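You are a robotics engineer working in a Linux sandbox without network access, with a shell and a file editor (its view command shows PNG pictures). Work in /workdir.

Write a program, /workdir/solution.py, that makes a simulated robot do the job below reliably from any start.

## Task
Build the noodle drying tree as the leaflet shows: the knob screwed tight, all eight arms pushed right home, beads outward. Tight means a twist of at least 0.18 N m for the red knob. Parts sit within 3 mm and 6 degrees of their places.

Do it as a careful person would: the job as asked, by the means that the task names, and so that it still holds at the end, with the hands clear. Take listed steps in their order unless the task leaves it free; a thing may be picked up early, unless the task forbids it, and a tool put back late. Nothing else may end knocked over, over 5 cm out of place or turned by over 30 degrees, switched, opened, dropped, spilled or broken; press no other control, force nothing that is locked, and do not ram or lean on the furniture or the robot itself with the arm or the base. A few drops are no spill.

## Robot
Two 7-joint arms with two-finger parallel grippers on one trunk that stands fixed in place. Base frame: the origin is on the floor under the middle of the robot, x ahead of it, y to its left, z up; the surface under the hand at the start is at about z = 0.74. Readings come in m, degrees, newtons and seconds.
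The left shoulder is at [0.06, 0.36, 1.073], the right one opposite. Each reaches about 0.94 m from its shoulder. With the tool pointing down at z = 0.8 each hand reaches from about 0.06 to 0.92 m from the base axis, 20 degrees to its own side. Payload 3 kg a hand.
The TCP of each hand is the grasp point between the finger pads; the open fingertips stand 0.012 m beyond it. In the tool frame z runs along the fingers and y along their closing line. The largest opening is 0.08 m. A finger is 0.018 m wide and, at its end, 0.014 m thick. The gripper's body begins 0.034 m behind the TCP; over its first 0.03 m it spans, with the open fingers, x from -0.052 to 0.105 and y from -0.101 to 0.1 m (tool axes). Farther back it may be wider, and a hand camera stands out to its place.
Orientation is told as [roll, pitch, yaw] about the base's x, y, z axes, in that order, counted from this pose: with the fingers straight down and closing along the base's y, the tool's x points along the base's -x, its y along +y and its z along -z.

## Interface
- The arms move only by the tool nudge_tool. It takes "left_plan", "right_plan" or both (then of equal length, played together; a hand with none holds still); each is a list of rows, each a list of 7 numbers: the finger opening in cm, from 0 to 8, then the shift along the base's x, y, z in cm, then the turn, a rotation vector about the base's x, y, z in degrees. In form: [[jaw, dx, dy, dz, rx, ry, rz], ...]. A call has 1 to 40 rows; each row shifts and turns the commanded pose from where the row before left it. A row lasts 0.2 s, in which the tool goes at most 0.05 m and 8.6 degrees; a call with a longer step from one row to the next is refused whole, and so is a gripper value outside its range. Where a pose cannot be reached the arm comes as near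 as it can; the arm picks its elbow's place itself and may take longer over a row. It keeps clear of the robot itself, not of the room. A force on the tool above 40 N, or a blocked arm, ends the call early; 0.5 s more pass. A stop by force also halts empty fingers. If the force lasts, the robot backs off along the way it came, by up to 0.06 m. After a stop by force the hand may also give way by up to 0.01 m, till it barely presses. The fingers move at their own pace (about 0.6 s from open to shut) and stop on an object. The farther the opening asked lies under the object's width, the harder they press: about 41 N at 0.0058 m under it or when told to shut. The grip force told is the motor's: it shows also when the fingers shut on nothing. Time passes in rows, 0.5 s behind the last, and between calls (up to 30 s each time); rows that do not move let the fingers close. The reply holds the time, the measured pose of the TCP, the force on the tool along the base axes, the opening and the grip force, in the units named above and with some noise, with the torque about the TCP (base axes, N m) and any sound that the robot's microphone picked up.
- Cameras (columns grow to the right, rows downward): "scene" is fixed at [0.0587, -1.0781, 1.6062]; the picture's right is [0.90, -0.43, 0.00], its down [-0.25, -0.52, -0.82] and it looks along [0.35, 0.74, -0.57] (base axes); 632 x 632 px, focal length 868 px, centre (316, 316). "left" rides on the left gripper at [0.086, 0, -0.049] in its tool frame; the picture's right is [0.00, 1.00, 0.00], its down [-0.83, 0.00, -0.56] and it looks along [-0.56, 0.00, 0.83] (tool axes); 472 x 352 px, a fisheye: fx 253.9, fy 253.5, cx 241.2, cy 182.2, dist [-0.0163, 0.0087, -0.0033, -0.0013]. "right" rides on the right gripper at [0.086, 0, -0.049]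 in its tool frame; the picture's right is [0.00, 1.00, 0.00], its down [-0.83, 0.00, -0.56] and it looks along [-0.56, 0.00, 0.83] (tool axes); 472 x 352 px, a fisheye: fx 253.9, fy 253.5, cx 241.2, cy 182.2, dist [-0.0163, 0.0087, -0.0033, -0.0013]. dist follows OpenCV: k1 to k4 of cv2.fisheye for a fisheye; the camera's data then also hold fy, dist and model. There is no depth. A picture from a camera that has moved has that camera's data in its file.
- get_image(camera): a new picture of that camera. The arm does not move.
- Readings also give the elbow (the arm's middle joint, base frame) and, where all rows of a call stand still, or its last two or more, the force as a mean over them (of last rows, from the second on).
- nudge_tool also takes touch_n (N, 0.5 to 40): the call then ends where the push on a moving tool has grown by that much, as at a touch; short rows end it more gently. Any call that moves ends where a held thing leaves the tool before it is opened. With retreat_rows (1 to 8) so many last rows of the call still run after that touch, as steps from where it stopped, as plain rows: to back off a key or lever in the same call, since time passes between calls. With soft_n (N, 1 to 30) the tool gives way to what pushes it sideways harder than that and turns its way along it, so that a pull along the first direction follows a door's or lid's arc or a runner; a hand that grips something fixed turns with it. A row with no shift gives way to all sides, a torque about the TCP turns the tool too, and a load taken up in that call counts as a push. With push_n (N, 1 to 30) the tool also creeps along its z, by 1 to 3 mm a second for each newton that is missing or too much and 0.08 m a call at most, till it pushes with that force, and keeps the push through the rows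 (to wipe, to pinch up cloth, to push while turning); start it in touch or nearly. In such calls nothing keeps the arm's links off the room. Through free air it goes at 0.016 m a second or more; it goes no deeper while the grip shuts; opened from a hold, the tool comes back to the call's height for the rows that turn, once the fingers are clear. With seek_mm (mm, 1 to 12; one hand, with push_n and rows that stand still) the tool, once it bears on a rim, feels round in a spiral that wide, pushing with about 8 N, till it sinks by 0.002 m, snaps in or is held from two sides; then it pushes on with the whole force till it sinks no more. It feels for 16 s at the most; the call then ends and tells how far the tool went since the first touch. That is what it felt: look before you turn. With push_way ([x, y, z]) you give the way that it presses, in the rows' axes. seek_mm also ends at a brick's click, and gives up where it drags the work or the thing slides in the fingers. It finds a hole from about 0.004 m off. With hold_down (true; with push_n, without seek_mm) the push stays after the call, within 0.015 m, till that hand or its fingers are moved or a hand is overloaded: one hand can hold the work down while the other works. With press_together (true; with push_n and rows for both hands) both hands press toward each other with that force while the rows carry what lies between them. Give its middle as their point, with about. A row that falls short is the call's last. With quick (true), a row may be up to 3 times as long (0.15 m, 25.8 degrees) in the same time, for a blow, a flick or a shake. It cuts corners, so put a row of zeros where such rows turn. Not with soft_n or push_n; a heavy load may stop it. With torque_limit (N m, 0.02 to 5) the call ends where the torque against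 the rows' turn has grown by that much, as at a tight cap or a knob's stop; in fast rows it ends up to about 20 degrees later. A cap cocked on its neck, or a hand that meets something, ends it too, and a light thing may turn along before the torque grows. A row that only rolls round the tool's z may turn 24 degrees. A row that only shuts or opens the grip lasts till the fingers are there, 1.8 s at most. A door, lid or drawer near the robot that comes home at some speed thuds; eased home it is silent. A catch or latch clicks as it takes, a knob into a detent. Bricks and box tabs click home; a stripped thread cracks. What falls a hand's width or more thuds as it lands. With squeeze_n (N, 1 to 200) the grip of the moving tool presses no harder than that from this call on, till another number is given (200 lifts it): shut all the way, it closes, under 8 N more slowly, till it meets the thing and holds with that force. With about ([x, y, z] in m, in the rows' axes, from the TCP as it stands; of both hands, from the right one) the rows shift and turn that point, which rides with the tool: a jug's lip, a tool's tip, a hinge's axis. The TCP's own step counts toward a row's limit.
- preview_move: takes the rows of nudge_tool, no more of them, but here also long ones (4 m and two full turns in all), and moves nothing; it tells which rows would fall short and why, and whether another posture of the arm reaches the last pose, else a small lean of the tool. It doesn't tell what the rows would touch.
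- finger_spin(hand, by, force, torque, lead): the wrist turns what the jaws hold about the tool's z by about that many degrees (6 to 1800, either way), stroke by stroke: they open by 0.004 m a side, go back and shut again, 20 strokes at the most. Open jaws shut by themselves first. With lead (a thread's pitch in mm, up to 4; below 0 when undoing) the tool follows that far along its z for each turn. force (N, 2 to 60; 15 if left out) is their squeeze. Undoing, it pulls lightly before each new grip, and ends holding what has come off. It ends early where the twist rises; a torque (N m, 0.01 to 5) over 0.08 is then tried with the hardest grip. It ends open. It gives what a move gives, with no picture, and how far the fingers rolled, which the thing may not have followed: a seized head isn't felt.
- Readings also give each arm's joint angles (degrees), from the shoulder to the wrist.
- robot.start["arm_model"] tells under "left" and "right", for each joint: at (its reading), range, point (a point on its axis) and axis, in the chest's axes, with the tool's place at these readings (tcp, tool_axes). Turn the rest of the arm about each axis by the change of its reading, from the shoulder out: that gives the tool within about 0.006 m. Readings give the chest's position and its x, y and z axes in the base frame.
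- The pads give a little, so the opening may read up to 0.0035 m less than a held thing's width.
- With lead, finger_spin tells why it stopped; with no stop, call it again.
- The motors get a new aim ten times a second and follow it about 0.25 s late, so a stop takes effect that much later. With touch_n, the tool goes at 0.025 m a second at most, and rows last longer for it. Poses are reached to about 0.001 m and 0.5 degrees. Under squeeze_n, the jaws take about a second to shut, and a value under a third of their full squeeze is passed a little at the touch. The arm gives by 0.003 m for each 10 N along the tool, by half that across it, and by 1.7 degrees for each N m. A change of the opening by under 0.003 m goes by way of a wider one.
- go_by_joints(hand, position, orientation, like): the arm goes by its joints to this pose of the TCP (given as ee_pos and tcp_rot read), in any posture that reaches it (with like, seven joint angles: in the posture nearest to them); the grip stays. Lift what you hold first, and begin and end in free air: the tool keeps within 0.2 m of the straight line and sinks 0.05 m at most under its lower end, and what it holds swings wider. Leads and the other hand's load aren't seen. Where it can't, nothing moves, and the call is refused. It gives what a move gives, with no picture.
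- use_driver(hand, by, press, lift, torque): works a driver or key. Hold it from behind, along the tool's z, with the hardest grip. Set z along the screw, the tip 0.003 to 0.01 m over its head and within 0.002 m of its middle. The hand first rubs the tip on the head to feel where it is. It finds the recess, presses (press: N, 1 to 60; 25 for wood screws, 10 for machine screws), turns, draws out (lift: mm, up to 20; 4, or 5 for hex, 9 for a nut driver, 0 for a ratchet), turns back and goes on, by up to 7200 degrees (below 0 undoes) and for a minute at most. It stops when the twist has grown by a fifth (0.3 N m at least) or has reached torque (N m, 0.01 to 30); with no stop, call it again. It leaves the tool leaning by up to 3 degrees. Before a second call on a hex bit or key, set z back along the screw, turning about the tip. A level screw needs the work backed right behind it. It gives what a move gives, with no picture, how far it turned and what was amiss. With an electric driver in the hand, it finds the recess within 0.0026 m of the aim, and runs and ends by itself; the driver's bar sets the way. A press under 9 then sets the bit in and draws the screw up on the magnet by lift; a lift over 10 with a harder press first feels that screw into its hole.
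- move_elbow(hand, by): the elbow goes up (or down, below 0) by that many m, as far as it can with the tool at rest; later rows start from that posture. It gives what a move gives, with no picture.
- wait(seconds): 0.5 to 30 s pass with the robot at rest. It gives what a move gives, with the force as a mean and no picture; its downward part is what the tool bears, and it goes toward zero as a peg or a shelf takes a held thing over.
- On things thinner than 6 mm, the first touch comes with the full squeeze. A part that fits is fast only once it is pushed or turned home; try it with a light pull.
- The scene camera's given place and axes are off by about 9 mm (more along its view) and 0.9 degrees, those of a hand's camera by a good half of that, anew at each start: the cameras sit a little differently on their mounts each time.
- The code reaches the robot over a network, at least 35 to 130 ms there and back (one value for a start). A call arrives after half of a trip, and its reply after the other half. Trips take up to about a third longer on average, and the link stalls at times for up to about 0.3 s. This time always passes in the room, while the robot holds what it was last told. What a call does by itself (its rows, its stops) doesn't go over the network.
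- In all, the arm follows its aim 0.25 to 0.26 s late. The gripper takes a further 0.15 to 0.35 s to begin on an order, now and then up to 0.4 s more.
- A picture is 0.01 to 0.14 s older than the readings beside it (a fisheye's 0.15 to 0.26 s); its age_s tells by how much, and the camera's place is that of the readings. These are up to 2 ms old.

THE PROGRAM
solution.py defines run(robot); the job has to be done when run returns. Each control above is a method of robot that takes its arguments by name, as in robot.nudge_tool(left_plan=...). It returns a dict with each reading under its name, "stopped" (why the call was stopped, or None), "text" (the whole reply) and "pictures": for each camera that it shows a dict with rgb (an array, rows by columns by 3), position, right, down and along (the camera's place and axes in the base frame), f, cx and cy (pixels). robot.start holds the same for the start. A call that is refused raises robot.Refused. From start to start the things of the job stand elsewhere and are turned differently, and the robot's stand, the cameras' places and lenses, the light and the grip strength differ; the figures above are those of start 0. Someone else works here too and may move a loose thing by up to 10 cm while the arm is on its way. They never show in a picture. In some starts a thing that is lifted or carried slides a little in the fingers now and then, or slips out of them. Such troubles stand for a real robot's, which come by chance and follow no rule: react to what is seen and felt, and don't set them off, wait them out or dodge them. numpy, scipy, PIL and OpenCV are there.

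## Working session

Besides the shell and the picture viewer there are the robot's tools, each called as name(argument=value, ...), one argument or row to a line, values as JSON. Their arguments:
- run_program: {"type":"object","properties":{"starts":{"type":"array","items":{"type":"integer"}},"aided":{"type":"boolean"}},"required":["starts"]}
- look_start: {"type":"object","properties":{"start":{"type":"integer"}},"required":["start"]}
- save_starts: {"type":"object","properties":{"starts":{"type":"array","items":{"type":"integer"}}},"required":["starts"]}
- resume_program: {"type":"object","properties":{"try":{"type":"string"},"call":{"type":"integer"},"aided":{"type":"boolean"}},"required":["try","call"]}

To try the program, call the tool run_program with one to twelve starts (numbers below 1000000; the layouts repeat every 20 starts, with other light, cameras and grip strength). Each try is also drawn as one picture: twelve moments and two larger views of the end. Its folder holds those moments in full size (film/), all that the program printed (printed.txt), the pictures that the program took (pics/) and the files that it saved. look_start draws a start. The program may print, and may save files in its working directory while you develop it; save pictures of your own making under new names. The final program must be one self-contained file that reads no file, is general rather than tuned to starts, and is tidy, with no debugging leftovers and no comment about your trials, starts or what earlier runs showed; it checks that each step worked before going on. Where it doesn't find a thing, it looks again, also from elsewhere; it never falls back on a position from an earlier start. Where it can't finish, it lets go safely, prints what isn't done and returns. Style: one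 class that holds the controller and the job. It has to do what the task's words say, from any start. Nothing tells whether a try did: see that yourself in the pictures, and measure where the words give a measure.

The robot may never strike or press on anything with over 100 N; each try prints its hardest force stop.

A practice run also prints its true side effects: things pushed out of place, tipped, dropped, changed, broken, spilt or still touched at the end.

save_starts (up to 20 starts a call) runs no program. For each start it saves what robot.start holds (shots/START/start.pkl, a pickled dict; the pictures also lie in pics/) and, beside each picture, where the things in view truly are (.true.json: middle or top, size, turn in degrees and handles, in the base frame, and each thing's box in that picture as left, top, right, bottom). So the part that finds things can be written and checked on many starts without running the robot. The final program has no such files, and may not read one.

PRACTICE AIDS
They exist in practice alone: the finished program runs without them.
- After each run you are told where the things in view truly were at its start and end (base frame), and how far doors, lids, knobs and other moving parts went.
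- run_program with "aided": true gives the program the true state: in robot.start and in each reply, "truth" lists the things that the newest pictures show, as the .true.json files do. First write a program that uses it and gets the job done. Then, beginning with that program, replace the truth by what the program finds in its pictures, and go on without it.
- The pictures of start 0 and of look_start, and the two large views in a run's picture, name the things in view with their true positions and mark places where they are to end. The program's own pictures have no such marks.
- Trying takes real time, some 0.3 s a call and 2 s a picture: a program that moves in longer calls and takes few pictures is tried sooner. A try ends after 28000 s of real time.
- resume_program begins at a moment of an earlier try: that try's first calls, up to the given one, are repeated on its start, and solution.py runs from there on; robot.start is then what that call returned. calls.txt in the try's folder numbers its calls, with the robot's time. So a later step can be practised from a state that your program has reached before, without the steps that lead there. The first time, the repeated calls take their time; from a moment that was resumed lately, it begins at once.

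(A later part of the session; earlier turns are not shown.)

```bash
cd /workdir && sed -n 1,300p src/c_class.py
```

```text
# ---------------------------------------------------------------- ways to hold the parts

OPENING = {"post": 0.05, "hub": 0.06, "knob": 0.056, "arm": 0.022}
HELD_WIDTH = {"post": 0.0236, "hub": 0.033, "knob": 0.031, "arm": 0.009}
FINGER_ROOM = {"post": 0.03, "hub": 0.0085, "knob": 0.03, "arm": 0.013}
HUB_GRIP, KNOB_GRIP = 0.036, 0.019
ARM_ROLLS = np.array([0, 12, -12, 25, -25, 40, -40, 55, -55, 70, -70])
PADS = move(0, 0, 0.004)
ENTRY = {"post": SOCKET_TOP - SOCKET_FLOOR, "hub": POST_LENGTH - POST_SHOULDER, "knob": THREAD_TRAVEL + 0.002,
         "arm": HUB_RADIUS - HOLE_BOTTOM}
# How far a part is expected to sit off its grip: mm along and degrees about the tool's axes.
PLAY = {"post": (2, 0.5, 2, 0.3, 3, 0.3), "hub": (0.5, 0.3, 2, 0.2, 1, 5), "knob": (0.1, 0.1, 3, 0.1, 0.1, 0.1),
        "arm": (3, 0.5, 4, 0.5, 0.5, 0.5)}
# How to aim a part, in turn, until it goes on: mm along its x and y, degrees about its y and z. An arm's x points
# down; it is aimed a little high and tip down, since the tree leans away under the push and its hole rises.
SIDESTEPS = [(2, 0, 0, 0), (-2, 0, 0, 0), (0, 2, 0, 0), (0, -2, 0, 0)]
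SQUARE_AIMS = [(0, 0, 0, 0), (0, 0, 0, 3), (0, 0, 0, -3), *SIDESTEPS, (0, 0, 0, 6), (0, 0, 0, -6)]
AIMS = {"post": SQUARE_AIMS, "hub": SQUARE_AIMS, "knob": [(0, 0, 0, 0), *SIDESTEPS],
        "arm": [(-0.8, 0, -0.7, 0), (-3.5, 0, -2.5, 0), (2.5, 0, -0.7, 0), (-0.8, 4, -0.7, 0), (-0.8, -4, -0.7, 0),
                (-6, 2, 1, 0), (-6, -2, 1, 0), (-9.5, 0, 3, 0)]}
STANDOFF = 0.014
SHALLOW = 0.007
NEARLY_HOME = 0.0013
PROUD = 0.0009
ASKEW = 0.001
TIGHT = 0.26
BLOCKED = 28
FELL_SHORT = "fell short"
PATIENCE = 24
BATCH = 48


def side_grip(station, pitch, roll=0, flipped=False):
    """The tool's pose in the frame of a lying post or arm; the camera faces the part's first end unless flipped."""
    return (move(0, 0, station) @ yawed(roll) @ inv(LYING) @ turn(0, pitch, 0) @ yawed(180 * flipped)
            @ DOWN @ inv(PADS))


def top_grip(height, yaw, lean):
    return move(0, 0, height) @ yawed(yaw) @ turn(0, lean, 0) @ DOWN @ inv(PADS)


# Each entry is (dislike, grip).
GRIPS = {
    "post": [(abs(pitch - 22) / 15 + abs(station - 0.11) * 20 + 3 * flipped, side_grip(station, pitch, 0, flipped))
             for station in (0.11, 0.14) for pitch in (22, 12, 0, -12) for flipped in (False, True)],
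    "hub": [(abs(lean) / 8, top_grip(HUB_GRIP, yaw, lean)) for yaw in range(0, 360, 15)
            for lean in (0, 10, -10, 20, -20)],
    "knob": [(abs(lean) / 4, top_grip(KNOB_GRIP, yaw, lean)) for yaw in range(0, 360, 15)
             for lean in (0, 12, -12, 24, -24, 55, -55, 70, -70, 90, -90)],
    "arm": [(dislike, side_grip(station, pitch, 0, flipped)) for dislike, station, pitch, flipped in (
        (0, 0.08, 20, False), (0.3, 0.08, 30, False), (0.8, 0.08, 42, False), (0.4, 0.07, 13, False),
        (4, 0.08, 12, True), (4, 0.08, 0, True), (4, 0.088, -14, True), (4.5, 0.09, -24, True),
        (10, 0.103, 20, False), (10, 0.052, 13, False))],
}


class TreeBuilder:
    """Drives the robot through the job. A RuntimeError marks a step that has to be tried again."""

    def __init__(self, robot):
        self.robot = robot
        self.state = dict(robot.start)
        chest = move(self.state["chest position"])
        chest[:3, :3] = np.array(self.state["chest axes"]).T
        self.arms = {hand: arm_from_model(self.state["arm_model"][hand], chest) for hand in HANDS}
        self.aim = {hand: self.tool(hand) for hand in HANDS}
        self.opening = {hand: min(0.08, self.state[hand + "_grip_width"]) for hand in HANDS}
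        self.mount = {hand: CAMERA_MOUNT for hand in HANDS}
        self.balance = {hand: np.ones(3, np.float32) for hand in HANDS}
        self.load = {hand: None for hand in HANDS}
        self.table = 0.74
        self.parking = {hand: parking_of(self.arms[hand], self.table) for hand in HANDS}
        self.scenery = np.empty((0, 4))
        self.snags = []
        self.loose = {kind: [] for kind in OPENING}
        self.foot = None
        self.post = None
        self.fitted = []
        self.tight = False
        self.filled = set()
        self.proud = {}
        self.askew = []
        self.calibrated = False
        self.doubtful = False
        self.tried = Counter()

    # ------------------------------------------------------------ readings and plain moves

    def note(self, reply):
        self.state.update(reply)
        return reply

    def tool(self, hand):
        pose = move(self.state[hand + "_ee_pos"])
        pose[:3, :3] = Rotation.from_euler("xyz", self.state[hand + "_tcp_rot"], degrees=True).as_matrix()
        return pose @ DOWN

    def joints(self, hand):
        return np.array(self.state[hand + "_joint angles"], float)

    def plan_of(self, hand, poses):
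        """The poses as the rows that the robot takes."""
        poses = np.array([self.aim[hand], *poses])
        turns = rotvec(poses[1:, :3, :3] @ np.swapaxes(poses[:-1, :3, :3], 1, 2))
        rows = np.c_[np.full(len(turns), 100 * self.opening[hand]), 100 * np.diff(poses[:, :3, 3], axis=0), turns]
        return {hand + "_plan": rows.tolist()}

    def play(self, hand, poses, **options):
        """Sends the tool through the poses, one a row; returns why it stopped early, if it did."""
        for first in range(0, len(poses), 40):
            part = poses[first:first + 40]
            reply = self.note(self.robot.nudge_tool(**self.plan_of(hand, part), **options))
            stopped, tool = reply["stopped"], self.tool(hand)
            astray = norm((tool - part[-1])[:3, 3]) > 0.008 and "soft_n" not in options
            if not stopped and (astray or "out of reach" in reply["text"]):
                stopped = FELL_SHORT
            self.aim[hand] = tool if stopped or "soft_n" in options else part[-1]
            self.check_load(hand)
            if stopped:
                return stopped
        return None

    def line(self, hand, goal, step=0.02, **options):
        return self.play(hand, rows_to(self.aim[hand], goal, step), **options)

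    def shift(self, hand, offset, step=0.015, **options):
        return self.line(hand, move(offset) @ self.aim[hand], step, **options)

    def settle(self, hand, goal):
        """Goes to a pose close by and takes out what error the readings still show; tells whether it got there."""
        if self.line(hand, goal, 0.005, touch_n=6):
            return False
        for _ in range(3):
            tool = self.tool(hand)
            offset, twist = goal[:3, 3] - tool[:3, 3], rotvec(goal @ inv(tool))
            if norm(offset) > 0.012 or norm(twist) > 3:
                raise RuntimeError("the arm does not get to where it is sent")
            if norm(offset) < 0.0009 and norm(twist) < 0.5:
                break
            self.aim[hand] = move(-0.7 * offset) @ goal @ turn(-0.7 * twist @ goal[:3, :3])
            self.line(hand, goal)
        return True

    def set_opening(self, hand, opening):
        self.opening[hand] = opening
        self.play(hand, [self.aim[hand]] * 4)

    def check_load(self, hand):
        load = self.load[hand]
        if load and self.state[hand + "_grip_width"] < 0.4 * HELD_WIDTH[load.kind]:
            self.load[hand], self.loose[load.kind] = None, []
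            raise RuntimeError(f"the {load.kind} slipped out of the fingers")

    # ------------------------------------------------------------ choosing poses and routes

    def hub(self):
        return self.post @ SEATS["hub"]

    def tree_balls(self, holes):
        balls = [np.empty((0, 4))] if self.foot is None else [bulk("foot", self.foot)]
        balls += [bulk(kind, self.post @ SEATS[kind]) for kind in self.fitted]
        return np.concatenate(balls + [bulk("arm", self.hub() @ hole_pose(k)) for k in holes])

    def obstacles(self, holes=None, without=()):
        """Balls round all that the hand must keep clear of, leaving out the scenery or given kinds of loose part."""
        balls = [self.tree_balls(self.filled if holes is None else holes)]
        balls += [self.scenery, *self.snags] * ("scenery" not in without)
        balls += [bulk(kind, pose) for kind, poses in self.loose.items() if kind not in without for pose in poses]
        for arm in self.arms.values():
            balls.append(np.c_[arm.points[0] - np.outer([0, 0.1, 0.2, 0.3], UP), [0.135, 0.085, 0.085, 0.1]])
        return np.concatenate(balls)

    def crowding(self, tools, links, opening, balls, load=None, berth=0):
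        """Cost of hand, wrist and load coming near the balls; berth asks for a wider gap than the least."""
        (centres, radii), fingers, berth = links, finger_boxes(opening), np.broadcast_to(berth, len(tools))
        held = bulk(load.kind, load.pose) if load else None
        gaps = np.ones((4, len(tools)))
        for first in range(0, len(tools), BATCH):
            batch = slice(first, first + BATCH)
            spots = np.concatenate([tools[batch, :3, 3], centres[batch].reshape(-1, 3)])
            outside = np.maximum(spots.min(0) - balls[:, :3], balls[:, :3] - spots.max(0))
            near = balls[outside.max(1) < 0.16 + berth[batch].max() + balls[:, 3]]
            if len(near):
                gaps[0, batch] = box_gaps(tools[batch], PALM_BOXES, near).min(1)
                gaps[1, batch] = box_gaps(tools[batch], fingers, near).min(1)
                gaps[2, batch] = ball_gaps(centres[batch], radii, near).min(1)
                if load:
                    gaps[3, batch] = ball_gaps(apply(tools[batch], held[:, :3]), held[:, 3], near).min(1)
        return squeeze(gaps, np.array([0.016 + berth, 0.006 + berth, 0.035 + berth / 2, 0.008 + berth])).sum(0)

    def effort(self, hand, tools, opening, balls, solved=None, load=None, berth=0):
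        """Cost of each tool pose for reach, joint limits and clearance, and the wrist's balls there."""
        arm = self.arms[hand]
        joints, miss = solved or posture_for(arm, tools)
        centres, radii = link_balls(arm, joints)
        headroom = np.minimum(lowest(tools, PALM_BOXES), (centres[..., 2] - radii).min(1)) - self.table
        tips = lowest(tools, finger_boxes(opening)) + SHALLOW - self.table
        cost = strain(arm, joints, miss) + squeeze(headroom, 0.035) + squeeze(tips, 0.002)
        hopeful = cost < 100
        if hopeful.any():
            balls = np.r_[balls, self.parking[OTHER[hand]].balls]
            berth = np.broadcast_to(berth, len(tools))[hopeful]
            cost[hopeful] += self.crowding(tools[hopeful], (centres[hopeful], radii), opening, balls, load, berth)
        return cost, (centres, radii)

    def worst_effort(self, hand, tools, offsets, opening, balls):
        """The largest cost of each tool pose when it is also shifted by each of the offsets."""
        stacked = np.concatenate([move(offset) @ tools for offset in offsets])
        return self.effort(hand, stacked, opening, balls)[0].reshape(len(offsets), -1).max(0)

    def route_costs(self, hand, routes):
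        """Follows each route as the arm will; returns the cost of its worst spot and of the whole. Away from its
        ends a route needs a wide berth, and a load is best carried low, so that it cannot fall far."""
        length = max(map(len, routes))
        poses = np.array([np.concatenate([route, route[[-1] * (length - len(route))]]) for route in routes])
        joints, track = np.tile(self.joints(hand), (len(routes), 1)), []
        for row in range(length):
            joints, miss = inverse(self.arms[hand], poses[:, row], joints, 2)
            track.append(np.c_[joints, miss])
        real = np.arange(2 * length - 1) < np.array([2 * len(route) - 1 for route in routes])[:, None]
        poses, track, load = with_midpoints(poses), with_midpoints(np.stack(track, 1))[real], self.load[hand]
        from_start, from_goal = (norm((poses - end)[..., :3, 3], axis=-1) for end in (self.aim[hand], poses[0, -1]))
        berth = np.clip(0.3 * np.minimum(from_start, from_goal) - 0.01, 0, 0.045)[real]
        tools, opening = poses[real], HELD_WIDTH[load.kind] if load else self.opening[hand]
        cost = self.effort(hand, tools, opening, self.obstacles(), (track[:, :7], track[:, 7]), load, berth)[0]
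        bottom = lowest(tools, finger_boxes(opening))
        if load:
            held = bulk(load.kind, load.pose)
            bottom = np.minimum(bottom, (apply(tools, held[:, :3])[..., 2] - held[:, 3]).min(1))
        costs = np.zeros(real.shape)
        costs[real] = cost + squeeze(bottom - self.table - 0.02, 0.02)
        unavoidable = costs[:, 0].min() * np.clip(1.5 - from_start / 0.06, 0, 1)
        costs = np.maximum(0, costs - unavoidable)
        lofty = 4 * (poses[..., 2, 3].max(1) - self.table) * bool(load)
        return costs.max(1), 0.5 * costs.max(1) + 0.075 * costs.sum(1) + 0.0075 * real.sum(1) + lofty

    def routes(self, hand, goal, effort):
        """Rows that lead to the goal: straight, by way of a greater height, or also sloping and round about."""
        start, shoulder = self.aim[hand], self.arms[hand].points[0]

        def exits(pose, height):
            ways = [UP]
            if effort > 1:
                ways += [UP + 0.6 * unit((shoulder - pose[:3, 3]) * [1, 1, 0])]
                ways += [-pose[:3, 2]] * int(0.35 < -pose[2, 2] < 0.99)
            rise = max(0, height - pose[2, 3])
            return [move(way * rise / way[2]) @ pose for way in (ways if rise > 0.01 else ways[:1])]

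        found = []
        for height in self.table + np.array([0.13, 0.21, 0.29, 0.35, 0.42] if effort else [0.0]):
            for first, last, way_round in itertools.product(exits(start, height), exits(goal, height), (0, 1, -1)):
                if abs(twist_between(first, last) + 360 * way_round) > 320:
                    continue
                across = rows_to(first, last, 0.04, way_round)
                bows = [np.zeros(3)] + [shoulder + [0.42, 0, 0] - across[len(across) // 2, :3, 3]] * (effort > 1)
                for bow in bows:
                    bowed = across.copy()
                    bowed[:-1, :2, 3] += 0.5 * np.outer(np.sin(np.linspace(0, np.pi, len(across))[1:]), bow[:2])
                    found.append(evened([start, *rows_to(start, first, 0.03), *bowed, *rows_to(last, goal, 0.03)]))
        return found

    def find_route(self, hand, goal):
        """The best route to the goal that is free and that the robot says it can follow, or None."""
        options = []
        for effort, good_enough in enumerate((0.5, 2, BLOCKED)):
            routes = self.routes(hand, goal, effort)
            options = sorted([*options, *zip(*self.route_costs(hand, routes), routes)], key=lambda option: option[1])
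            for _ in range(3 * max(1, effort)):
                if not options or options[0][0] > good_enough:
                    break
                route = options.pop(0)[2]
                thinned = route[::-1][::len(route) // 40 + 1][::-1]
                if hand + " hand would fall short" not in self.robot.preview_move(**self.plan_of(hand, thinned)):
                    return [*route, goal]
        return None

    def travel(self, hand, goal, making_room=True):
        """Takes the hand to the goal through free air, setting out afresh if the arm gets wound up."""
        if making_room:
            self.park(OTHER[hand])
        for afresh in (False, True):
            if afresh or self.wound_up(hand):
                self.unwind(hand)
            self.raise_elbow(hand)
            route = self.find_route(hand, goal)
            stopped = self.play(hand, route) if route else FELL_SHORT
            if not stopped and (afresh or not self.wound_up(hand)):
                return self.raise_elbow(hand)
            if stopped not in (None, FELL_SHORT):
                raise RuntimeError(f"the {hand} arm was held up on its way: {stopped}")
        raise RuntimeError(f"no free way for the {hand} arm")

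    def wound_up(self, hand):
        return abs(self.joints(hand)[2]) > 75

    def blocked(self, hand, tool, opening):
        """Whether the arm, going on from its present posture, cannot take this pose close by or meets a part.
```

```bash
cd /workdir && sed -n 301,562p src/c_class.py
```

```text
        The scenery is mapped too large for so fine a test; the last stretch is felt."""
        solved = inverse(self.arms[hand], tool[None], self.joints(hand)[None], 6)
        return self.effort(hand, tool[None], opening, self.obstacles(without=["scenery"]), solved)[0][0] > BLOCKED

    def raise_elbow(self, hand):
        """Brings an elbow that has drifted sideways back up."""
        arm = self.arms[hand]
        relaxed = posture_for(arm, self.aim[hand][None])[0]
        wanted, present = forward(arm, np.array([relaxed[0], self.joints(hand)]))[1][:, 3, 2]
        if wanted > present + 0.02:
            self.note(self.robot.move_elbow(hand=hand, by=float(wanted - present)))

    def unwind(self, hand):
        """Takes the hand high up and, if need be, away from the shoulder; then by its joints to the parking posture."""
        parking, shoulder, high = self.parking[hand], self.arms[hand].points[0], self.aim[hand].copy()
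        if high[2, 3] < parking.pose[2, 3] - 0.02:
            high[:3, 3] += (parking.pose - high)[:3, 3] * [0.3, 0.3, 1]
            route = self.find_route(hand, high)
            if not route or self.play(hand, route):
                roomy = shoulder + [0.5, 0, 0] - self.aim[hand][:3, 3]
                self.shift(hand, 0.04 * (UP + unit(roomy * [1, 1, 0])), 0.005, touch_n=3)
                if self.aim[hand][2, 3] < parking.pose[2, 3] - 0.05:
                    raise RuntimeError(f"the {hand} arm does not get up")
        for reach in (0, 0.55, 0.65):
            outward = (self.aim[hand][:3, 3] - shoulder) * [1, 1, 0]
            if norm(outward) < reach:
                self.play(hand, self.find_route(hand, move(reach * unit(outward) - outward) @ self.aim[hand]) or [])
            with contextlib.suppress(self.robot.Refused):
                self.note(self.robot.go_by_joints(hand=hand, position=parking.pose[:3, 3].tolist(),
                                                  orientation=[0.0, 0.0, 0.0], like=parking.joints.tolist()))
                self.aim[hand] = parking.pose
                return
        raise RuntimeError(f"the {hand} arm finds no way to unwind")

    def park(self, hand):
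        """Takes the hand up and aside, and unwinds the arm there."""
        if norm((self.aim[hand] - self.parking[hand].pose)[:3, 3]) > 0.02:
            self.travel(hand, self.parking[hand].pose, making_room=False)
            if abs(self.joints(hand) - self.parking[hand].joints).max() > 25:
                self.unwind(hand)

    # ------------------------------------------------------------ seeing

    def picture(self, hand, overview=False):
        """A white-balanced picture from the hand's camera, taken once the hand stands still."""
        for _ in range(4):
            before = self.tool(hand)
            self.note(self.robot.wait(seconds=0.5))
            if norm(self.tool(hand)[:3, 3] - before[:3, 3]) < 0.0004:
                break
        self.check_load(hand)
        shot = self.robot.get_image(camera=hand)["pictures"][hand]
        lens = SimpleNamespace(focal=np.array([shot["f"], shot["fy"]]), centre=np.array([shot["cx"], shot["cy"]]),
                               dist=np.array(shot["dist"]))
        rgb = np.asarray(shot["rgb"], np.float32)
        clear = clear_pixels(lens, rgb.shape[:2], self.mount[hand], self.state[hand + "_grip_width"])
        if overview:
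            camera = self.tool(hand) @ self.mount[hand]
            self.balance[hand] = TABLE_COLOUR / work_area_colour(rgb, clear, lens, camera, self.table)
        self.balance[hand] = rebalanced(rgb, self.balance[hand])
        rgb = rgb * self.balance[hand]
        return SimpleNamespace(hand=hand, tool=self.tool(hand), lens=lens, rgb=rgb, gains=self.balance[hand],
                               tints=tints(rgb), clear=clear, well_clear=cv2.erode(clear, np.ones((19, 19))))

    def camera(self, view):
        return view.tool @ self.mount[view.hand]

    def free_hands(self):
        return [hand for hand in HANDS if not self.load[hand]]

    def look(self, target, distance, pitch=25, roll=0, aside=0, earlier=(), hands=None, variety=0):
        """Takes a picture of the target with the hand and heading that are easiest and differ from earlier views."""
        sight = distance * (turn(8, aside, 0) @ move(UP))[:3, 3]
        stances = [(0, pitch, roll, 1), (1.5, pitch - 15, roll / 2, 1), (3, 0, 0, 1), (4, -15, 0, 1),
                   (9, 0, 0, 1.4), (12, 0, 0, 1.9)]
        options = []
        for hand in hands or self.free_hands():
            tools = np.array([move(target) @ yawed(yaw) @ turn(lean_x, lean_y, 0) @ DOWN
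                              @ move(-apply(self.mount[hand], farther * sight))
                              for _, lean_y, lean_x, farther in stances for yaw in range(0, 360, 15)])
            cost = self.worst_effort(hand, tools, [0 * UP, -0.015 * UP], 0.08, self.obstacles())
            cost += np.repeat([stance[0] for stance in stances], 24)
            cost += norm(rotvec(tools @ inv(self.aim[hand])), axis=1) / 150
            cost += 2 * norm(tools[:, :3, 3] - self.aim[hand][:3, 3], axis=1)
            for view in earlier:
                cost += 5 * np.exp(-norm((tools @ self.mount[hand] - self.camera(view))[:, :3, 3], axis=1) / 0.05)
                cost += variety * np.exp(-norm(rotvec(tools @ inv(view.tool)), axis=1) / 60)
            options.append((cost.min(), hand, tools[cost.argmin()]))
        _, hand, tool = min(options, key=lambda option: option[0])
        if not self.load[hand]:
            self.opening[hand] = 0.08
        self.travel(hand, tool)
        return self.picture(hand)

    def survey(self, round_no=0):
        """Pictures of the whole table from high up; later rounds look from other places."""
        views = []
        for hand in self.free_hands():
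            side = np.sign(self.arms[hand].points[0, 1])
            self.opening[hand] = 0.08
            stations = [[(0.42, 0.33, 20, 0), (0.64, 0.22, 10, 0)],
                        [(0.4, 0.12, 25, -20), (0.6, 0.45, 12, 0), (0.6, -0.05, 8, -25)]][round_no % 2]
            for x, y, pitch, yaw in stations:
                self.travel(hand, move(x, side * y, self.table + 0.37) @ yawed(side * yaw) @ turn(0, pitch, 0) @ DOWN)
                views.append(self.picture(hand, overview=True))
        return views

    def candidates(self, kind, views):
        xs, ys = np.arange(0.1, 1.2, 0.003), np.arange(-0.8, 0.8, 0.003)
        maps = seen_from_above(views, [self.camera(view) for view in views], xs, ys, self.table + 0.02)
        if kind != "foot":
            maps["white"] *= np.hypot(*np.meshgrid(xs - self.foot[0, 3], ys - self.foot[1, 3])) > 0.1
        maps["on table"] = ndimage.binary_dilation(table_area(maps["table"]), iterations=5)
        return match_pattern(kind, maps, xs, ys, self.table)

    def map_scenery(self, views):
        self.scenery = standing_things(views, [self.camera(view) for view in views], self.table)
        self.prune_scenery()

    def prune_scenery(self):
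        """Leaves as scenery only the standing things that are not parts of the tree."""
        parts = np.concatenate([self.tree_balls(()), *(bulk(kind, pose) for kind, poses in self.loose.items()
                                                       for pose in poses)])
        gaps = (norm(self.scenery[:, None, :2] - parts[:, :2], axis=2) - parts[:, 3]).min(1, initial=1)
        self.scenery = self.scenery[gaps > 0.03]

    def refine(self, kind, pose, views, spread, reaches=(10, 5, 2.5, 2), shape=None):
        """Fits a standing or lying part; spread is (sideways mm, height mm, tilt and heading degrees)."""
        sideways, height, tilt, yaw = spread
        middle = move(middle_of(kind, pose))

        def placed(values):
            return middle @ nudged(values) @ inv(middle) @ pose

        fit = fit_outline(shape or SHAPES[kind], views, lambda values, view: inv(self.camera(view)) @ placed(values),
                          [sideways, sideways, height, tilt, tilt, yaw], reaches)
        fit.pose = placed(fit.values)
        return fit

    def square_up(self, kind, pose, views):
        """Turns a round part about its axis until its square hole fits the pictures."""
        fits = [self.refine(kind, pose @ yawed(yaw), views, (0.3, 0.1, 0.1, 15), (4, 3, 2)) for yaw in range(0, 90, 15)]
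        square = 2 if kind == "foot" else 1
        return max(fits, key=lambda fit: fit.support + np.nan_to_num(fit.shares[square])).pose

    def levelled(self, kind, pose):
        """The part's usual resting pose at this place, or None if it does not rest that way."""
        resting, middle = PATTERNS[kind][0], middle_of(kind, pose)
        level = yawed(twist_between(resting, pose)) @ resting
        level[:3, 3] += np.r_[middle[:2], self.table] - middle_of(kind, level) * [1, 1, 0]
        return level if norm(middle_of(kind, level) - middle) < 0.004 and level[:3, 2] @ pose[:3, 2] > 0.995 else None

    def confirm(self, kind, pose, views):
        """The exact pose of a part that seems to lie at pose, or None if the close views do not show it there."""
        pose = self.refine(kind, pose, views, (8, 8, 3, 4), (14, 8, 4), SHAPES[kind][:1 + (kind == "arm")]).pose
        level = self.levelled(kind, pose)
        pose, play = (pose, 3) if level is None else (level, 0.1)
        if kind in ("foot", "hub"):
            pose = self.square_up(kind, pose, views)
        fit = self.refine(kind, pose, views, (3, play, play, 10), (4, 2.5, 2))
        if kind == "knob" and (level is None or fit.support < 0.8):
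            middle = move(apply(fit.pose, 0.017 * UP))
            starts = [middle @ yawed(yaw) @ turn(0, tilt, 0) @ move(0, 0, -0.017)
                      for yaw in range(0, 360, 30) for tilt in (90, 130, 175)]
            toppled = max((self.refine(kind, start, views, (4, 3, 1, 15), (10, 6, 4, 2.5, 2)) for start in starts),
                          key=lambda fit: fit.support)
            fit = toppled if toppled.support > fit.support + 0.05 else fit
        return fit.pose if fit.support > 0.5 and not (kind == "arm" and fit.shares[1] < 0.25) else None

    def inspect(self, kind, target, found):
        """Looks closely at a place from two sides, and adds the parts that are confirmed there to found."""
        distance = 0.17 if kind in ("hub", "knob") else 0.22
        close = [self.look(target, distance)]
        close.append(self.look(target, distance, 5, earlier=close, hands=[close[0].hand]))
        for score, pose in self.candidates(kind, close[:1])[:10]:
            if score > 0.3 and norm(middle_of(kind, pose) - target) < 0.13:
                pose = self.confirm(kind, pose, close)
                if pose is not None and all(norm(middle_of(kind, pose) - middle_of(kind, other)) > 0.009
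                                            for other in found):
                    found.append(pose)

    def pick_out(self, kind, count, views):
        """Takes close looks at the likeliest places in the views until count parts are confirmed."""
        found, looked, tall = [], [], self.scenery[self.scenery[:, 2] > self.table + 0.07]
        places = [middle_of(kind, pose) for _, pose in self.candidates(kind, views)]
        places = [place for place in places if norm(tall[:, :2] - place[:2], axis=1).min(initial=1) > 0.03][:count + 4]
        for target in places:
            if len(found) >= count or any(norm(target - place) < 0.07 for place in looked):
                continue
            if kind == "arm":
                target = np.mean([place for place in places if norm(place - target) < 0.125], 0)
            looked.append(target)
            self.attempt(self.inspect, kind, target, found)
        return found

    def search(self, kind, count=1):
        """Looks over the table afresh, from ever other places, until count parts of this kind are found."""
        found = []
        for round_no in range(3):
            views = self.survey(round_no)
            found = max(found, self.pick_out(kind, count, views), key=len)
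            if len(found) >= count or (found and round_no):
                return found
        raise RuntimeError(f"no {kind} is to be seen on the table")

    def locate(self, kind, count=1):
        if not self.loose[kind]:
            self.loose[kind] = self.search(kind, count)
            self.prune_scenery()
        return self.loose[kind]

    def calibrate(self, foot):
        """Finds how the hands' cameras really sit, and the foot's exact pose, from many views of the foot."""
        views = []
        for hand in HANDS[::-1]:
            own = []
            for distance, pitch, roll, aside in ((0.33, 20, 0, 30), (0.2, 35, 0, 0), (0.21, 20, 28, -12),
                                                 (0.2, -5, 0, 0), (0.21, 20, -28, 12), (0.33, 20, 0, -30)):
                own.append(self.look(foot[:3, 3] + 0.03 * UP, distance, pitch, roll, aside, own, [hand], variety=3))
            views += own
        for shape, size, reaches in ((SHAPES["foot"][:1], 1, (25, 14, 7, 4)), (SHAPES["foot"], 0.5, (4, 2.5, 2, 2))):
            def mounted(values, hand):
                return self.mount[hand] @ nudged(values[6:] if hand == "left" else values)

            def standing(values):
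                return move(values[12:15] / 1000) @ foot @ yawed(values[15])

            fit = fit_outline(shape, views,
                              lambda values, view: inv(view.tool @ mounted(values, view.hand)) @ standing(values),
                              size * np.array([8, 8, 8, 1, 1, 1] * 2 + [15, 15, 10, 5]), reaches)
            self.mount = {hand: mounted(fit.values, hand) for hand in HANDS}
            foot = standing(fit.values)
            if size == 1:
                foot = self.square_up("foot", foot, views[1::3])
        if fit.support < 0.6:
            raise RuntimeError("the views of the foot do not agree")
        self.table = foot[2, 3]
        self.place_foot(foot)
        return views

    def place_foot(self, foot):
        self.foot, self.post = foot, foot @ move(0, 0, SOCKET_FLOOR)

    def take_stock(self):
        """Finds the foot, calibrates the cameras on it, and finds all other parts."""
        self.foot, views = None, []
        for round_no in range(3):
            views += self.survey(round_no)
            feet = self.candidates("foot", views)
            if feet and feet[0][0] > 0.6:
                break
        if not feet:
            raise RuntimeError("the foot is not to be seen")
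        self.foot = feet[0][1]
        for kind in self.loose:
            self.loose[kind] = [pose for _, pose in self.candidates(kind, views)[:8 if kind == "arm" else 1]]
        self.map_scenery(views)
        views += self.calibrate(self.foot)
        for kind in ("knob", "hub", "arm", "post"):
            self.loose[kind] = self.pick_out(kind, 8 if kind == "arm" else 1, views)
        self.map_scenery(views)
        self.calibrated = self.doubtful = True
```

```bash
cd /workdir && sed -n 1,290p src/d_job.py
```

```text
    # ------------------------------------------------------------ checking the tree and the load

    def see_foot(self, views):
        fit = self.refine("foot", self.foot, views, (1, 0.1, 0.05, 1), (8, 4, 2))
        if fit.support > 0.45 and not self.fitted:
            self.place_foot(fit.pose)
        return fit.support > 0.45

    def see_fitted(self, kind, views):
        """Fits the post, or the hub on it, with the lean that the socket allows; tells whether it is there.
        The square post keeps the hub in line with the foot, so only a clear turn of its holes is believed."""
        fit = fit_outline(FITTED_SHAPES[kind], views,
                          lambda values, view: inv(self.camera(view)) @ self.post @ nudged(values) @ SEATS[kind],
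                          (0.2, 0.2, 0.15, 1, 1, 3 if kind == "post" else 0.01), (22, 12, 6, 3, 2))
        post = self.post @ nudged(fit.values)
        if fit.support < 0.4 or post[2, 2] < np.cos(np.radians(4)):
            return False
        if kind == "hub":
            turned, weight = sum((bore_offset(view, inv(self.camera(view)) @ post @ SEATS["hub"], hole)
                                  for view in views for hole in range(8) if hole not in self.filled), np.zeros(2))
            skew = twist_between(self.foot, post)
            seen = skew + turned / (weight + 0.003)
            post = post @ yawed(seen * (abs(seen) > 4) - skew)
        self.post = post
        return True

    def see_knob(self, views):
        """How far the knob stands above its seat, or None if it is not on the post."""
        seat = self.post @ SEATS["knob"]
        fit = self.refine("knob", seat @ move(0, 0, THREAD_TRAVEL / 2), views, (0.7, 4, 2, 1))
        return (inv(seat) @ fit.pose)[2, 3] if fit.support > 0.5 else None

    def see_arm(self, hole, views):
        """The pose of the arm in this hole, or None if there is none."""
        fits = []
        for out, droop in ((0, DROOP), (0.008, 3.3), (0.016, 5)):
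            lip, beyond = self.hub() @ hole_pose(hole) @ drooping(droop), move(0, 0, out - ENTRY["arm"])
            fit = fit_outline(FITTED_SHAPES["arm"], views,
                              lambda values, view: inv(self.camera(view)) @ lip @ nudged(values) @ beyond,
                              (0.5, 1, 5, 3, 0.7 + 80 * out, 0.1), (14, 7, 4, 4))
            rod, bead = fit.shares
            fits.append((rod + np.nan_to_num(bead), rod, lip @ nudged(fit.values) @ beyond))
            if rod > 0.5 and not bead < 0.55:
                return fits[-1][2]
        _, share, pose = max(fits, key=lambda fit: fit[0])
        return pose if share > 0.35 else None

    def offset_in_hole(self, hole, pose, station):
        """How far a place along an arm lies below, beside and outward of where it belongs."""
        return apply(inv(self.hub() @ hole_pose(hole)) @ pose, station * UP) - station * UP

    def see_arms(self, views):
        """Notes which holes are filled, and which arms stand proud or lie askew. The holes are loose, so only
        the arms' roots show the hub's exact heading."""
        arms = {hole: pose for hole in range(8) if self.tight and (pose := self.see_arm(hole, views)) is not None}
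        if len(arms) == 8:
            root = ENTRY["arm"] / 2
            aside = np.mean([self.offset_in_hole(hole, pose, root)[1] for hole, pose in arms.items()])
            self.post = self.post @ yawed(np.degrees(aside / (HOLE_BOTTOM + root)))
            self.foot = self.foot @ yawed(twist_between(self.foot, self.post))
        offsets = {hole: self.offset_in_hole(hole, pose, ARM_MIDDLE) for hole, pose in arms.items()}
        self.filled = set(arms)
        self.proud = {hole: arms[hole] for hole, (_, _, out) in offsets.items()
                      if out > PROUD * (1 + 0.5 * self.tried["press", hole])}
        self.askew = [hole for hole, (_, aside, _) in offsets.items()
                      if abs(aside) > ASKEW * (1 + 0.6 * self.tried["straighten", hole])]

    def tree_views(self):
        target, views = apply(self.hub(), HOLE_HEIGHT * UP), []
        for distance, pitch in [(0.21, -8), (0.21, -8)] + [(0.25, 20), (0.24, 5)] * bool(self.filled):
            views.append(self.look(target, distance, pitch, earlier=views, hands=views and [views[0].hand], variety=3))
        return views

    def follow_foot(self):
        """Finds a foot that was moved, keeping above whatever stands in it; returns new views of the tree."""
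        def move_to(foot):
            change = foot @ yawed(90 * round(twist_between(foot, self.foot) / 90)) @ inv(self.foot)
            self.foot, self.post = change @ self.foot, change @ self.post

        for round_no in range(2):
            for _, place in self.candidates("foot", self.survey(round_no))[:1]:
                move_to(move((place - self.foot)[:3, 3]) @ self.foot)
                views = self.tree_views()
                foot = self.confirm("foot", self.foot, views)
                if foot is not None:
                    move_to(foot)
                    return views
        raise RuntimeError("the foot is not to be seen")

    def review(self):
        """Looks at the tree and notes which parts really are on it."""
        views = self.tree_views()
        if not (self.see_foot(views) or self.see_fitted("hub", views)):
            views = self.follow_foot()
        self.fitted = (["post", "hub"] if self.see_fitted("hub", views) else
                       ["post"] if self.see_fitted("post", views) else [])
        height = self.see_knob(views) if "hub" in self.fitted else None
        self.fitted += ["knob"] * (height is not None)
        self.tight = self.tight and height is not None and height < 0.003
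        self.see_arms(views)
        self.doubtful = False

    def measure_load(self, view):
        """Finds how the part really sits between the fingers, where it may have slid or swung."""
        load = self.load[view.hand]

        def slid(values):
            return PADS @ nudged(values) @ inv(PADS)

        def fit_from(start, reaches):
            fit = fit_outline(HELD_SHAPES[load.kind], [view],
                              lambda values, _: inv(self.mount[view.hand]) @ slid(values) @ start,
                              PLAY[load.kind], reaches)
            fit.pose = slid(fit.values) @ start
            return fit

        best = fit_from(load.pose, (8, 4, 2.5, 2))
        if best.support < 0.5:
            starts = itertools.product((-9, 0, 9), (-4, 0, 4), (-24, -12, 0, 12, 24))
            fits = [fit_from(slid([x, 0, z, 0, swing, 0]) @ load.pose, (16, 8, 4, 2)) for x, z, swing in starts]
            other = max(fits, key=lambda fit: fit.support)
            best = other if other.support > max(0.55, best.support + 0.1) else best
        if best.support < 0.3:
            raise RuntimeError(f"the {load.kind} does not sit in the fingers as it should")
        load.pose = best.pose

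    # ------------------------------------------------------------ picking up and putting on

    def grasp(self, hand, kind, pose, grip, approach):
        """Comes the last bit along the approach, stays just clear of what the part lies on, and shuts the fingers.
        Where that fails, the fingers' places count as snags, so that the next grip is another one."""
        tool = pose @ grip
        floor = max(self.table + 0.001, (tool @ PADS)[2, 3] - FINGER_ROOM[kind])
        tool[2, 3] += max(0, floor - lowest(tool[None], finger_boxes(OPENING[kind]))[0])
        free = self.settle(hand, move(0.028 * approach) @ tool)
        touched = not free or self.shift(hand, -0.028 * approach, 0.004, touch_n=3)
        if touched or self.state[hand + "_contact_force"] @ approach > 1.8:
            self.shift(hand, 0.0012 * approach)
        if (self.tool(hand) - pose @ grip)[:3, 3] @ approach < SHALLOW:
            self.set_opening(hand, 0)
            if abs(self.state[hand + "_grip_width"] - HELD_WIDTH[kind]) < 0.003:
                offset = (inv(self.tool(hand)) @ pose @ grip)[:3, 3] * [1, 0, 1]
                self.load[hand] = SimpleNamespace(kind=kind, pose=move(offset) @ inv(grip), home=pose, returns=0)
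                self.snags = []
                return
        self.snags.append(np.c_[apply(tool, finger_boxes(OPENING[kind])[::2].mean(1)), [0.005, 0.005]])
        self.release(hand, kind, approach)
        raise RuntimeError(f"the fingers did not close on the {kind}")

    def release(self, hand, kind, away):
        self.load[hand] = None
        self.set_opening(hand, OPENING[kind])
        self.shift(hand, 0.05 * away, 0.01)

    def fetch(self, hand, kind, number, grip, roll=0):
        """Picks up a loose part, after a last look that it still lies where it was seen."""
        pose = self.loose[kind][number] @ yawed(roll)
        self.opening[hand] = OPENING[kind]
        self.travel(hand, move(0.06 * UP) @ pose @ grip)
        fit = self.refine(kind, pose, [self.picture(hand)], (2, 0.2, 0.1, 2), (8, 4, 2.5, 2))
        others, self.loose[kind] = self.loose[kind][:number] + self.loose[kind][number + 1:], []
        if fit.support < 0.45:
            raise RuntimeError(f"the {kind} no longer lies where it was")
        if self.blocked(hand, fit.pose @ grip, OPENING[kind]):
            raise RuntimeError(f"there is no room to pick up the {kind} this way")
        self.grasp(hand, kind, fit.pose, grip, UP)
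        self.loose[kind] = others
        self.shift(hand, 0.04 * UP, 0.008)

    def put_back(self, hand):
        """Lays the load down where it came from or, if the hand does not get there, turned or nearer to the foot.
        A load that already sits in the tree is only let go."""
        load = self.load[hand]
        if load.home is None:
            return self.release(hand, load.kind, -self.aim[hand][:3, 2])
        middle = middle_of(load.kind, load.home)
        inward = (self.foot[:3, 3] - middle) * [1, 1, 0]
        tools = np.array([move(middle + share * inward) @ yawed(yaw) @ move(-middle) @ load.home @ inv(load.pose)
                          for share in (0, 0.2, 0.4) for yaw in range(0, 360, 30)])
        cost = self.effort(hand, tools, OPENING[load.kind], self.obstacles(), load=load)[0]
        cost[1:] += BLOCKED / 2
        load.returns += 1
        self.travel(hand, move(0.05 * UP) @ tools[np.argsort(cost)[load.returns // 3]])
        self.shift(hand, -0.058 * UP, 0.003, touch_n=3)
        self.loose[load.kind] = []
        return self.release(hand, load.kind, UP)

    def faces_seat(self, hand):
        """Whether the hand's camera has the seat in view while the load goes on."""
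        load = self.load[hand]
        return load.pose[0, 2] < 0 if load.kind == "arm" else load.pose[2, 2] < -0.8

    def sight_tree(self, view, insist=True):
        """Finds the tree's lean in a picture that also shows the load. From close by, too little of it may show."""
        load, known = self.load[view.hand], self.post
        view = masked(view, self.camera(view), bulk(load.kind, view.tool @ load.pose))
        if not self.see_fitted(self.fitted[:2][-1], [view]) and insist:
            raise RuntimeError("the tree is not where it was")
        if load.kind != "arm":
            self.post = known

    def take_aim(self, hand, insist):
        """Measures the load and the tree, as far as they show; a knob that is held from the side goes on by feel."""
        in_view = self.faces_seat(hand)
        if in_view or self.load[hand].kind != "knob":
            view = self.picture(hand)
            self.measure_load(view)
            if in_view:
                self.sight_tree(view, insist)

    def line_up(self, hand, seat, heights):
        """Brings the load before its seat on the tree, aiming it by looks from these heights above that place."""
        load = self.load[hand]
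        if load.kind == "arm" and not self.faces_seat(hand):
            self.sight_tree(self.look(apply(self.hub(), HOLE_HEIGHT * UP), 0.22, 5, aside=28, hands=[hand]))
        before = seat @ move(0, 0, ENTRY[load.kind] + STANDOFF)

        def place(height):
            return move(height * UP) @ self.post @ before @ inv(load.pose)

        self.travel(hand, place(heights[0]))
        for number, lower in enumerate((*heights[1:], 0)):
            self.take_aim(hand, insist=number == 0)
            if self.blocked(hand, self.post @ seat @ inv(load.pose), HELD_WIDTH[load.kind]):
                raise RuntimeError(f"there is no room to put the {load.kind} on this way")
            if self.line(hand, place(lower), 0.005, touch_n=5):
                self.shift(hand, heights[0] * UP)
                raise RuntimeError(f"the {load.kind} touched something before its seat")

    def shortfall(self, hand, seat):
        return (inv(self.post @ seat) @ self.tool(hand) @ self.load[hand].pose)[2, 3]

    def push_in(self, hand, seat, beyond, force, seated):
        """Pushes the load along its axis till it bears; where it is not seated then, it tries a little aside."""
        load, target = self.load[hand], self.post @ seat
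        gap, axis = ENTRY[load.kind] + STANDOFF / 2, target[:3, 2]
        for x, y, pitch, twist in AIMS[load.kind]:
            self.settle(hand, target @ nudged([x, y, 1000 * gap, 0, pitch, twist]) @ inv(load.pose))
            bears = self.shift(hand, -(self.shortfall(hand, seat) + beyond) * axis, 0.0013, touch_n=force)
            if bears and seated():
                return
            self.shift(hand, (gap - self.shortfall(hand, seat)) * axis, 0.003)
            if not bears:
                break
        self.shift(hand, STANDOFF * axis)
        raise RuntimeError(f"the {load.kind} does not go onto its seat")

    def ease_in(self, hand, seat, force):
        """Keeps a steady push on the load and gives way sideways, till it goes no deeper; returns the shortfall."""
        way, short = -(self.post @ seat)[:3, 2], self.shortfall(hand, seat)
        for _ in range(5):
            self.play(hand, [self.aim[hand]] * 12, push_n=force, push_way=way.tolist(), soft_n=1)
            before, short = short, self.shortfall(hand, seat)
            if before - short < 0.0007 or short < -0.006:
                break
        return short

    def feel_socket(self, hand):
        """Tells by a light push to the side whether walls are round the post's lower end."""
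        self.shift(hand, 0.002 * UP)
        start = self.tool(hand)
        walled = self.shift(hand, 0.006 * start[:3, 1], 0.0004, touch_n=2)
        self.line(hand, start)
        if not walled:
            self.shift(hand, (ENTRY["post"] + STANDOFF) * UP)
            raise RuntimeError("the foot's socket is not where it was")
        return True

    def weigh(self, hand):
        return -self.note(self.robot.wait(seconds=1.5))[hand + "_mean force"][2]

    def feel_thread(self, hand, own_weight):
        """Tells by a light pull whether the knob has caught the thread, for then the post comes along."""
        self.shift(hand, 0.0045 * UP, 0.002)
        caught = self.weigh(hand) > own_weight + 0.8
        self.shift(hand, -0.006 * UP, 0.001, touch_n=4)
        return caught

    def choose_grip(self, kind, pose):
        """The hand, grip and seat with which the part is easiest both to pick up and to put on."""
        dislikes, grips = (np.array(column) for column in zip(*GRIPS[kind]))
        balls, options = self.obstacles(without=[kind]), []
        for hand in HANDS:
            pick = self.worst_effort(hand, pose @ grips, [0 * UP, 0.06 * UP], OPENING[kind], balls)
            pick += dislikes + 40 * abs((pose @ grips)[:, 2, 1])
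            for quarter in range(4):
                seat = SEATS[kind] @ yawed(90 * quarter)
                tools = self.post @ seat @ grips
                rise = ENTRY[kind] + STANDOFF + 0.03
```

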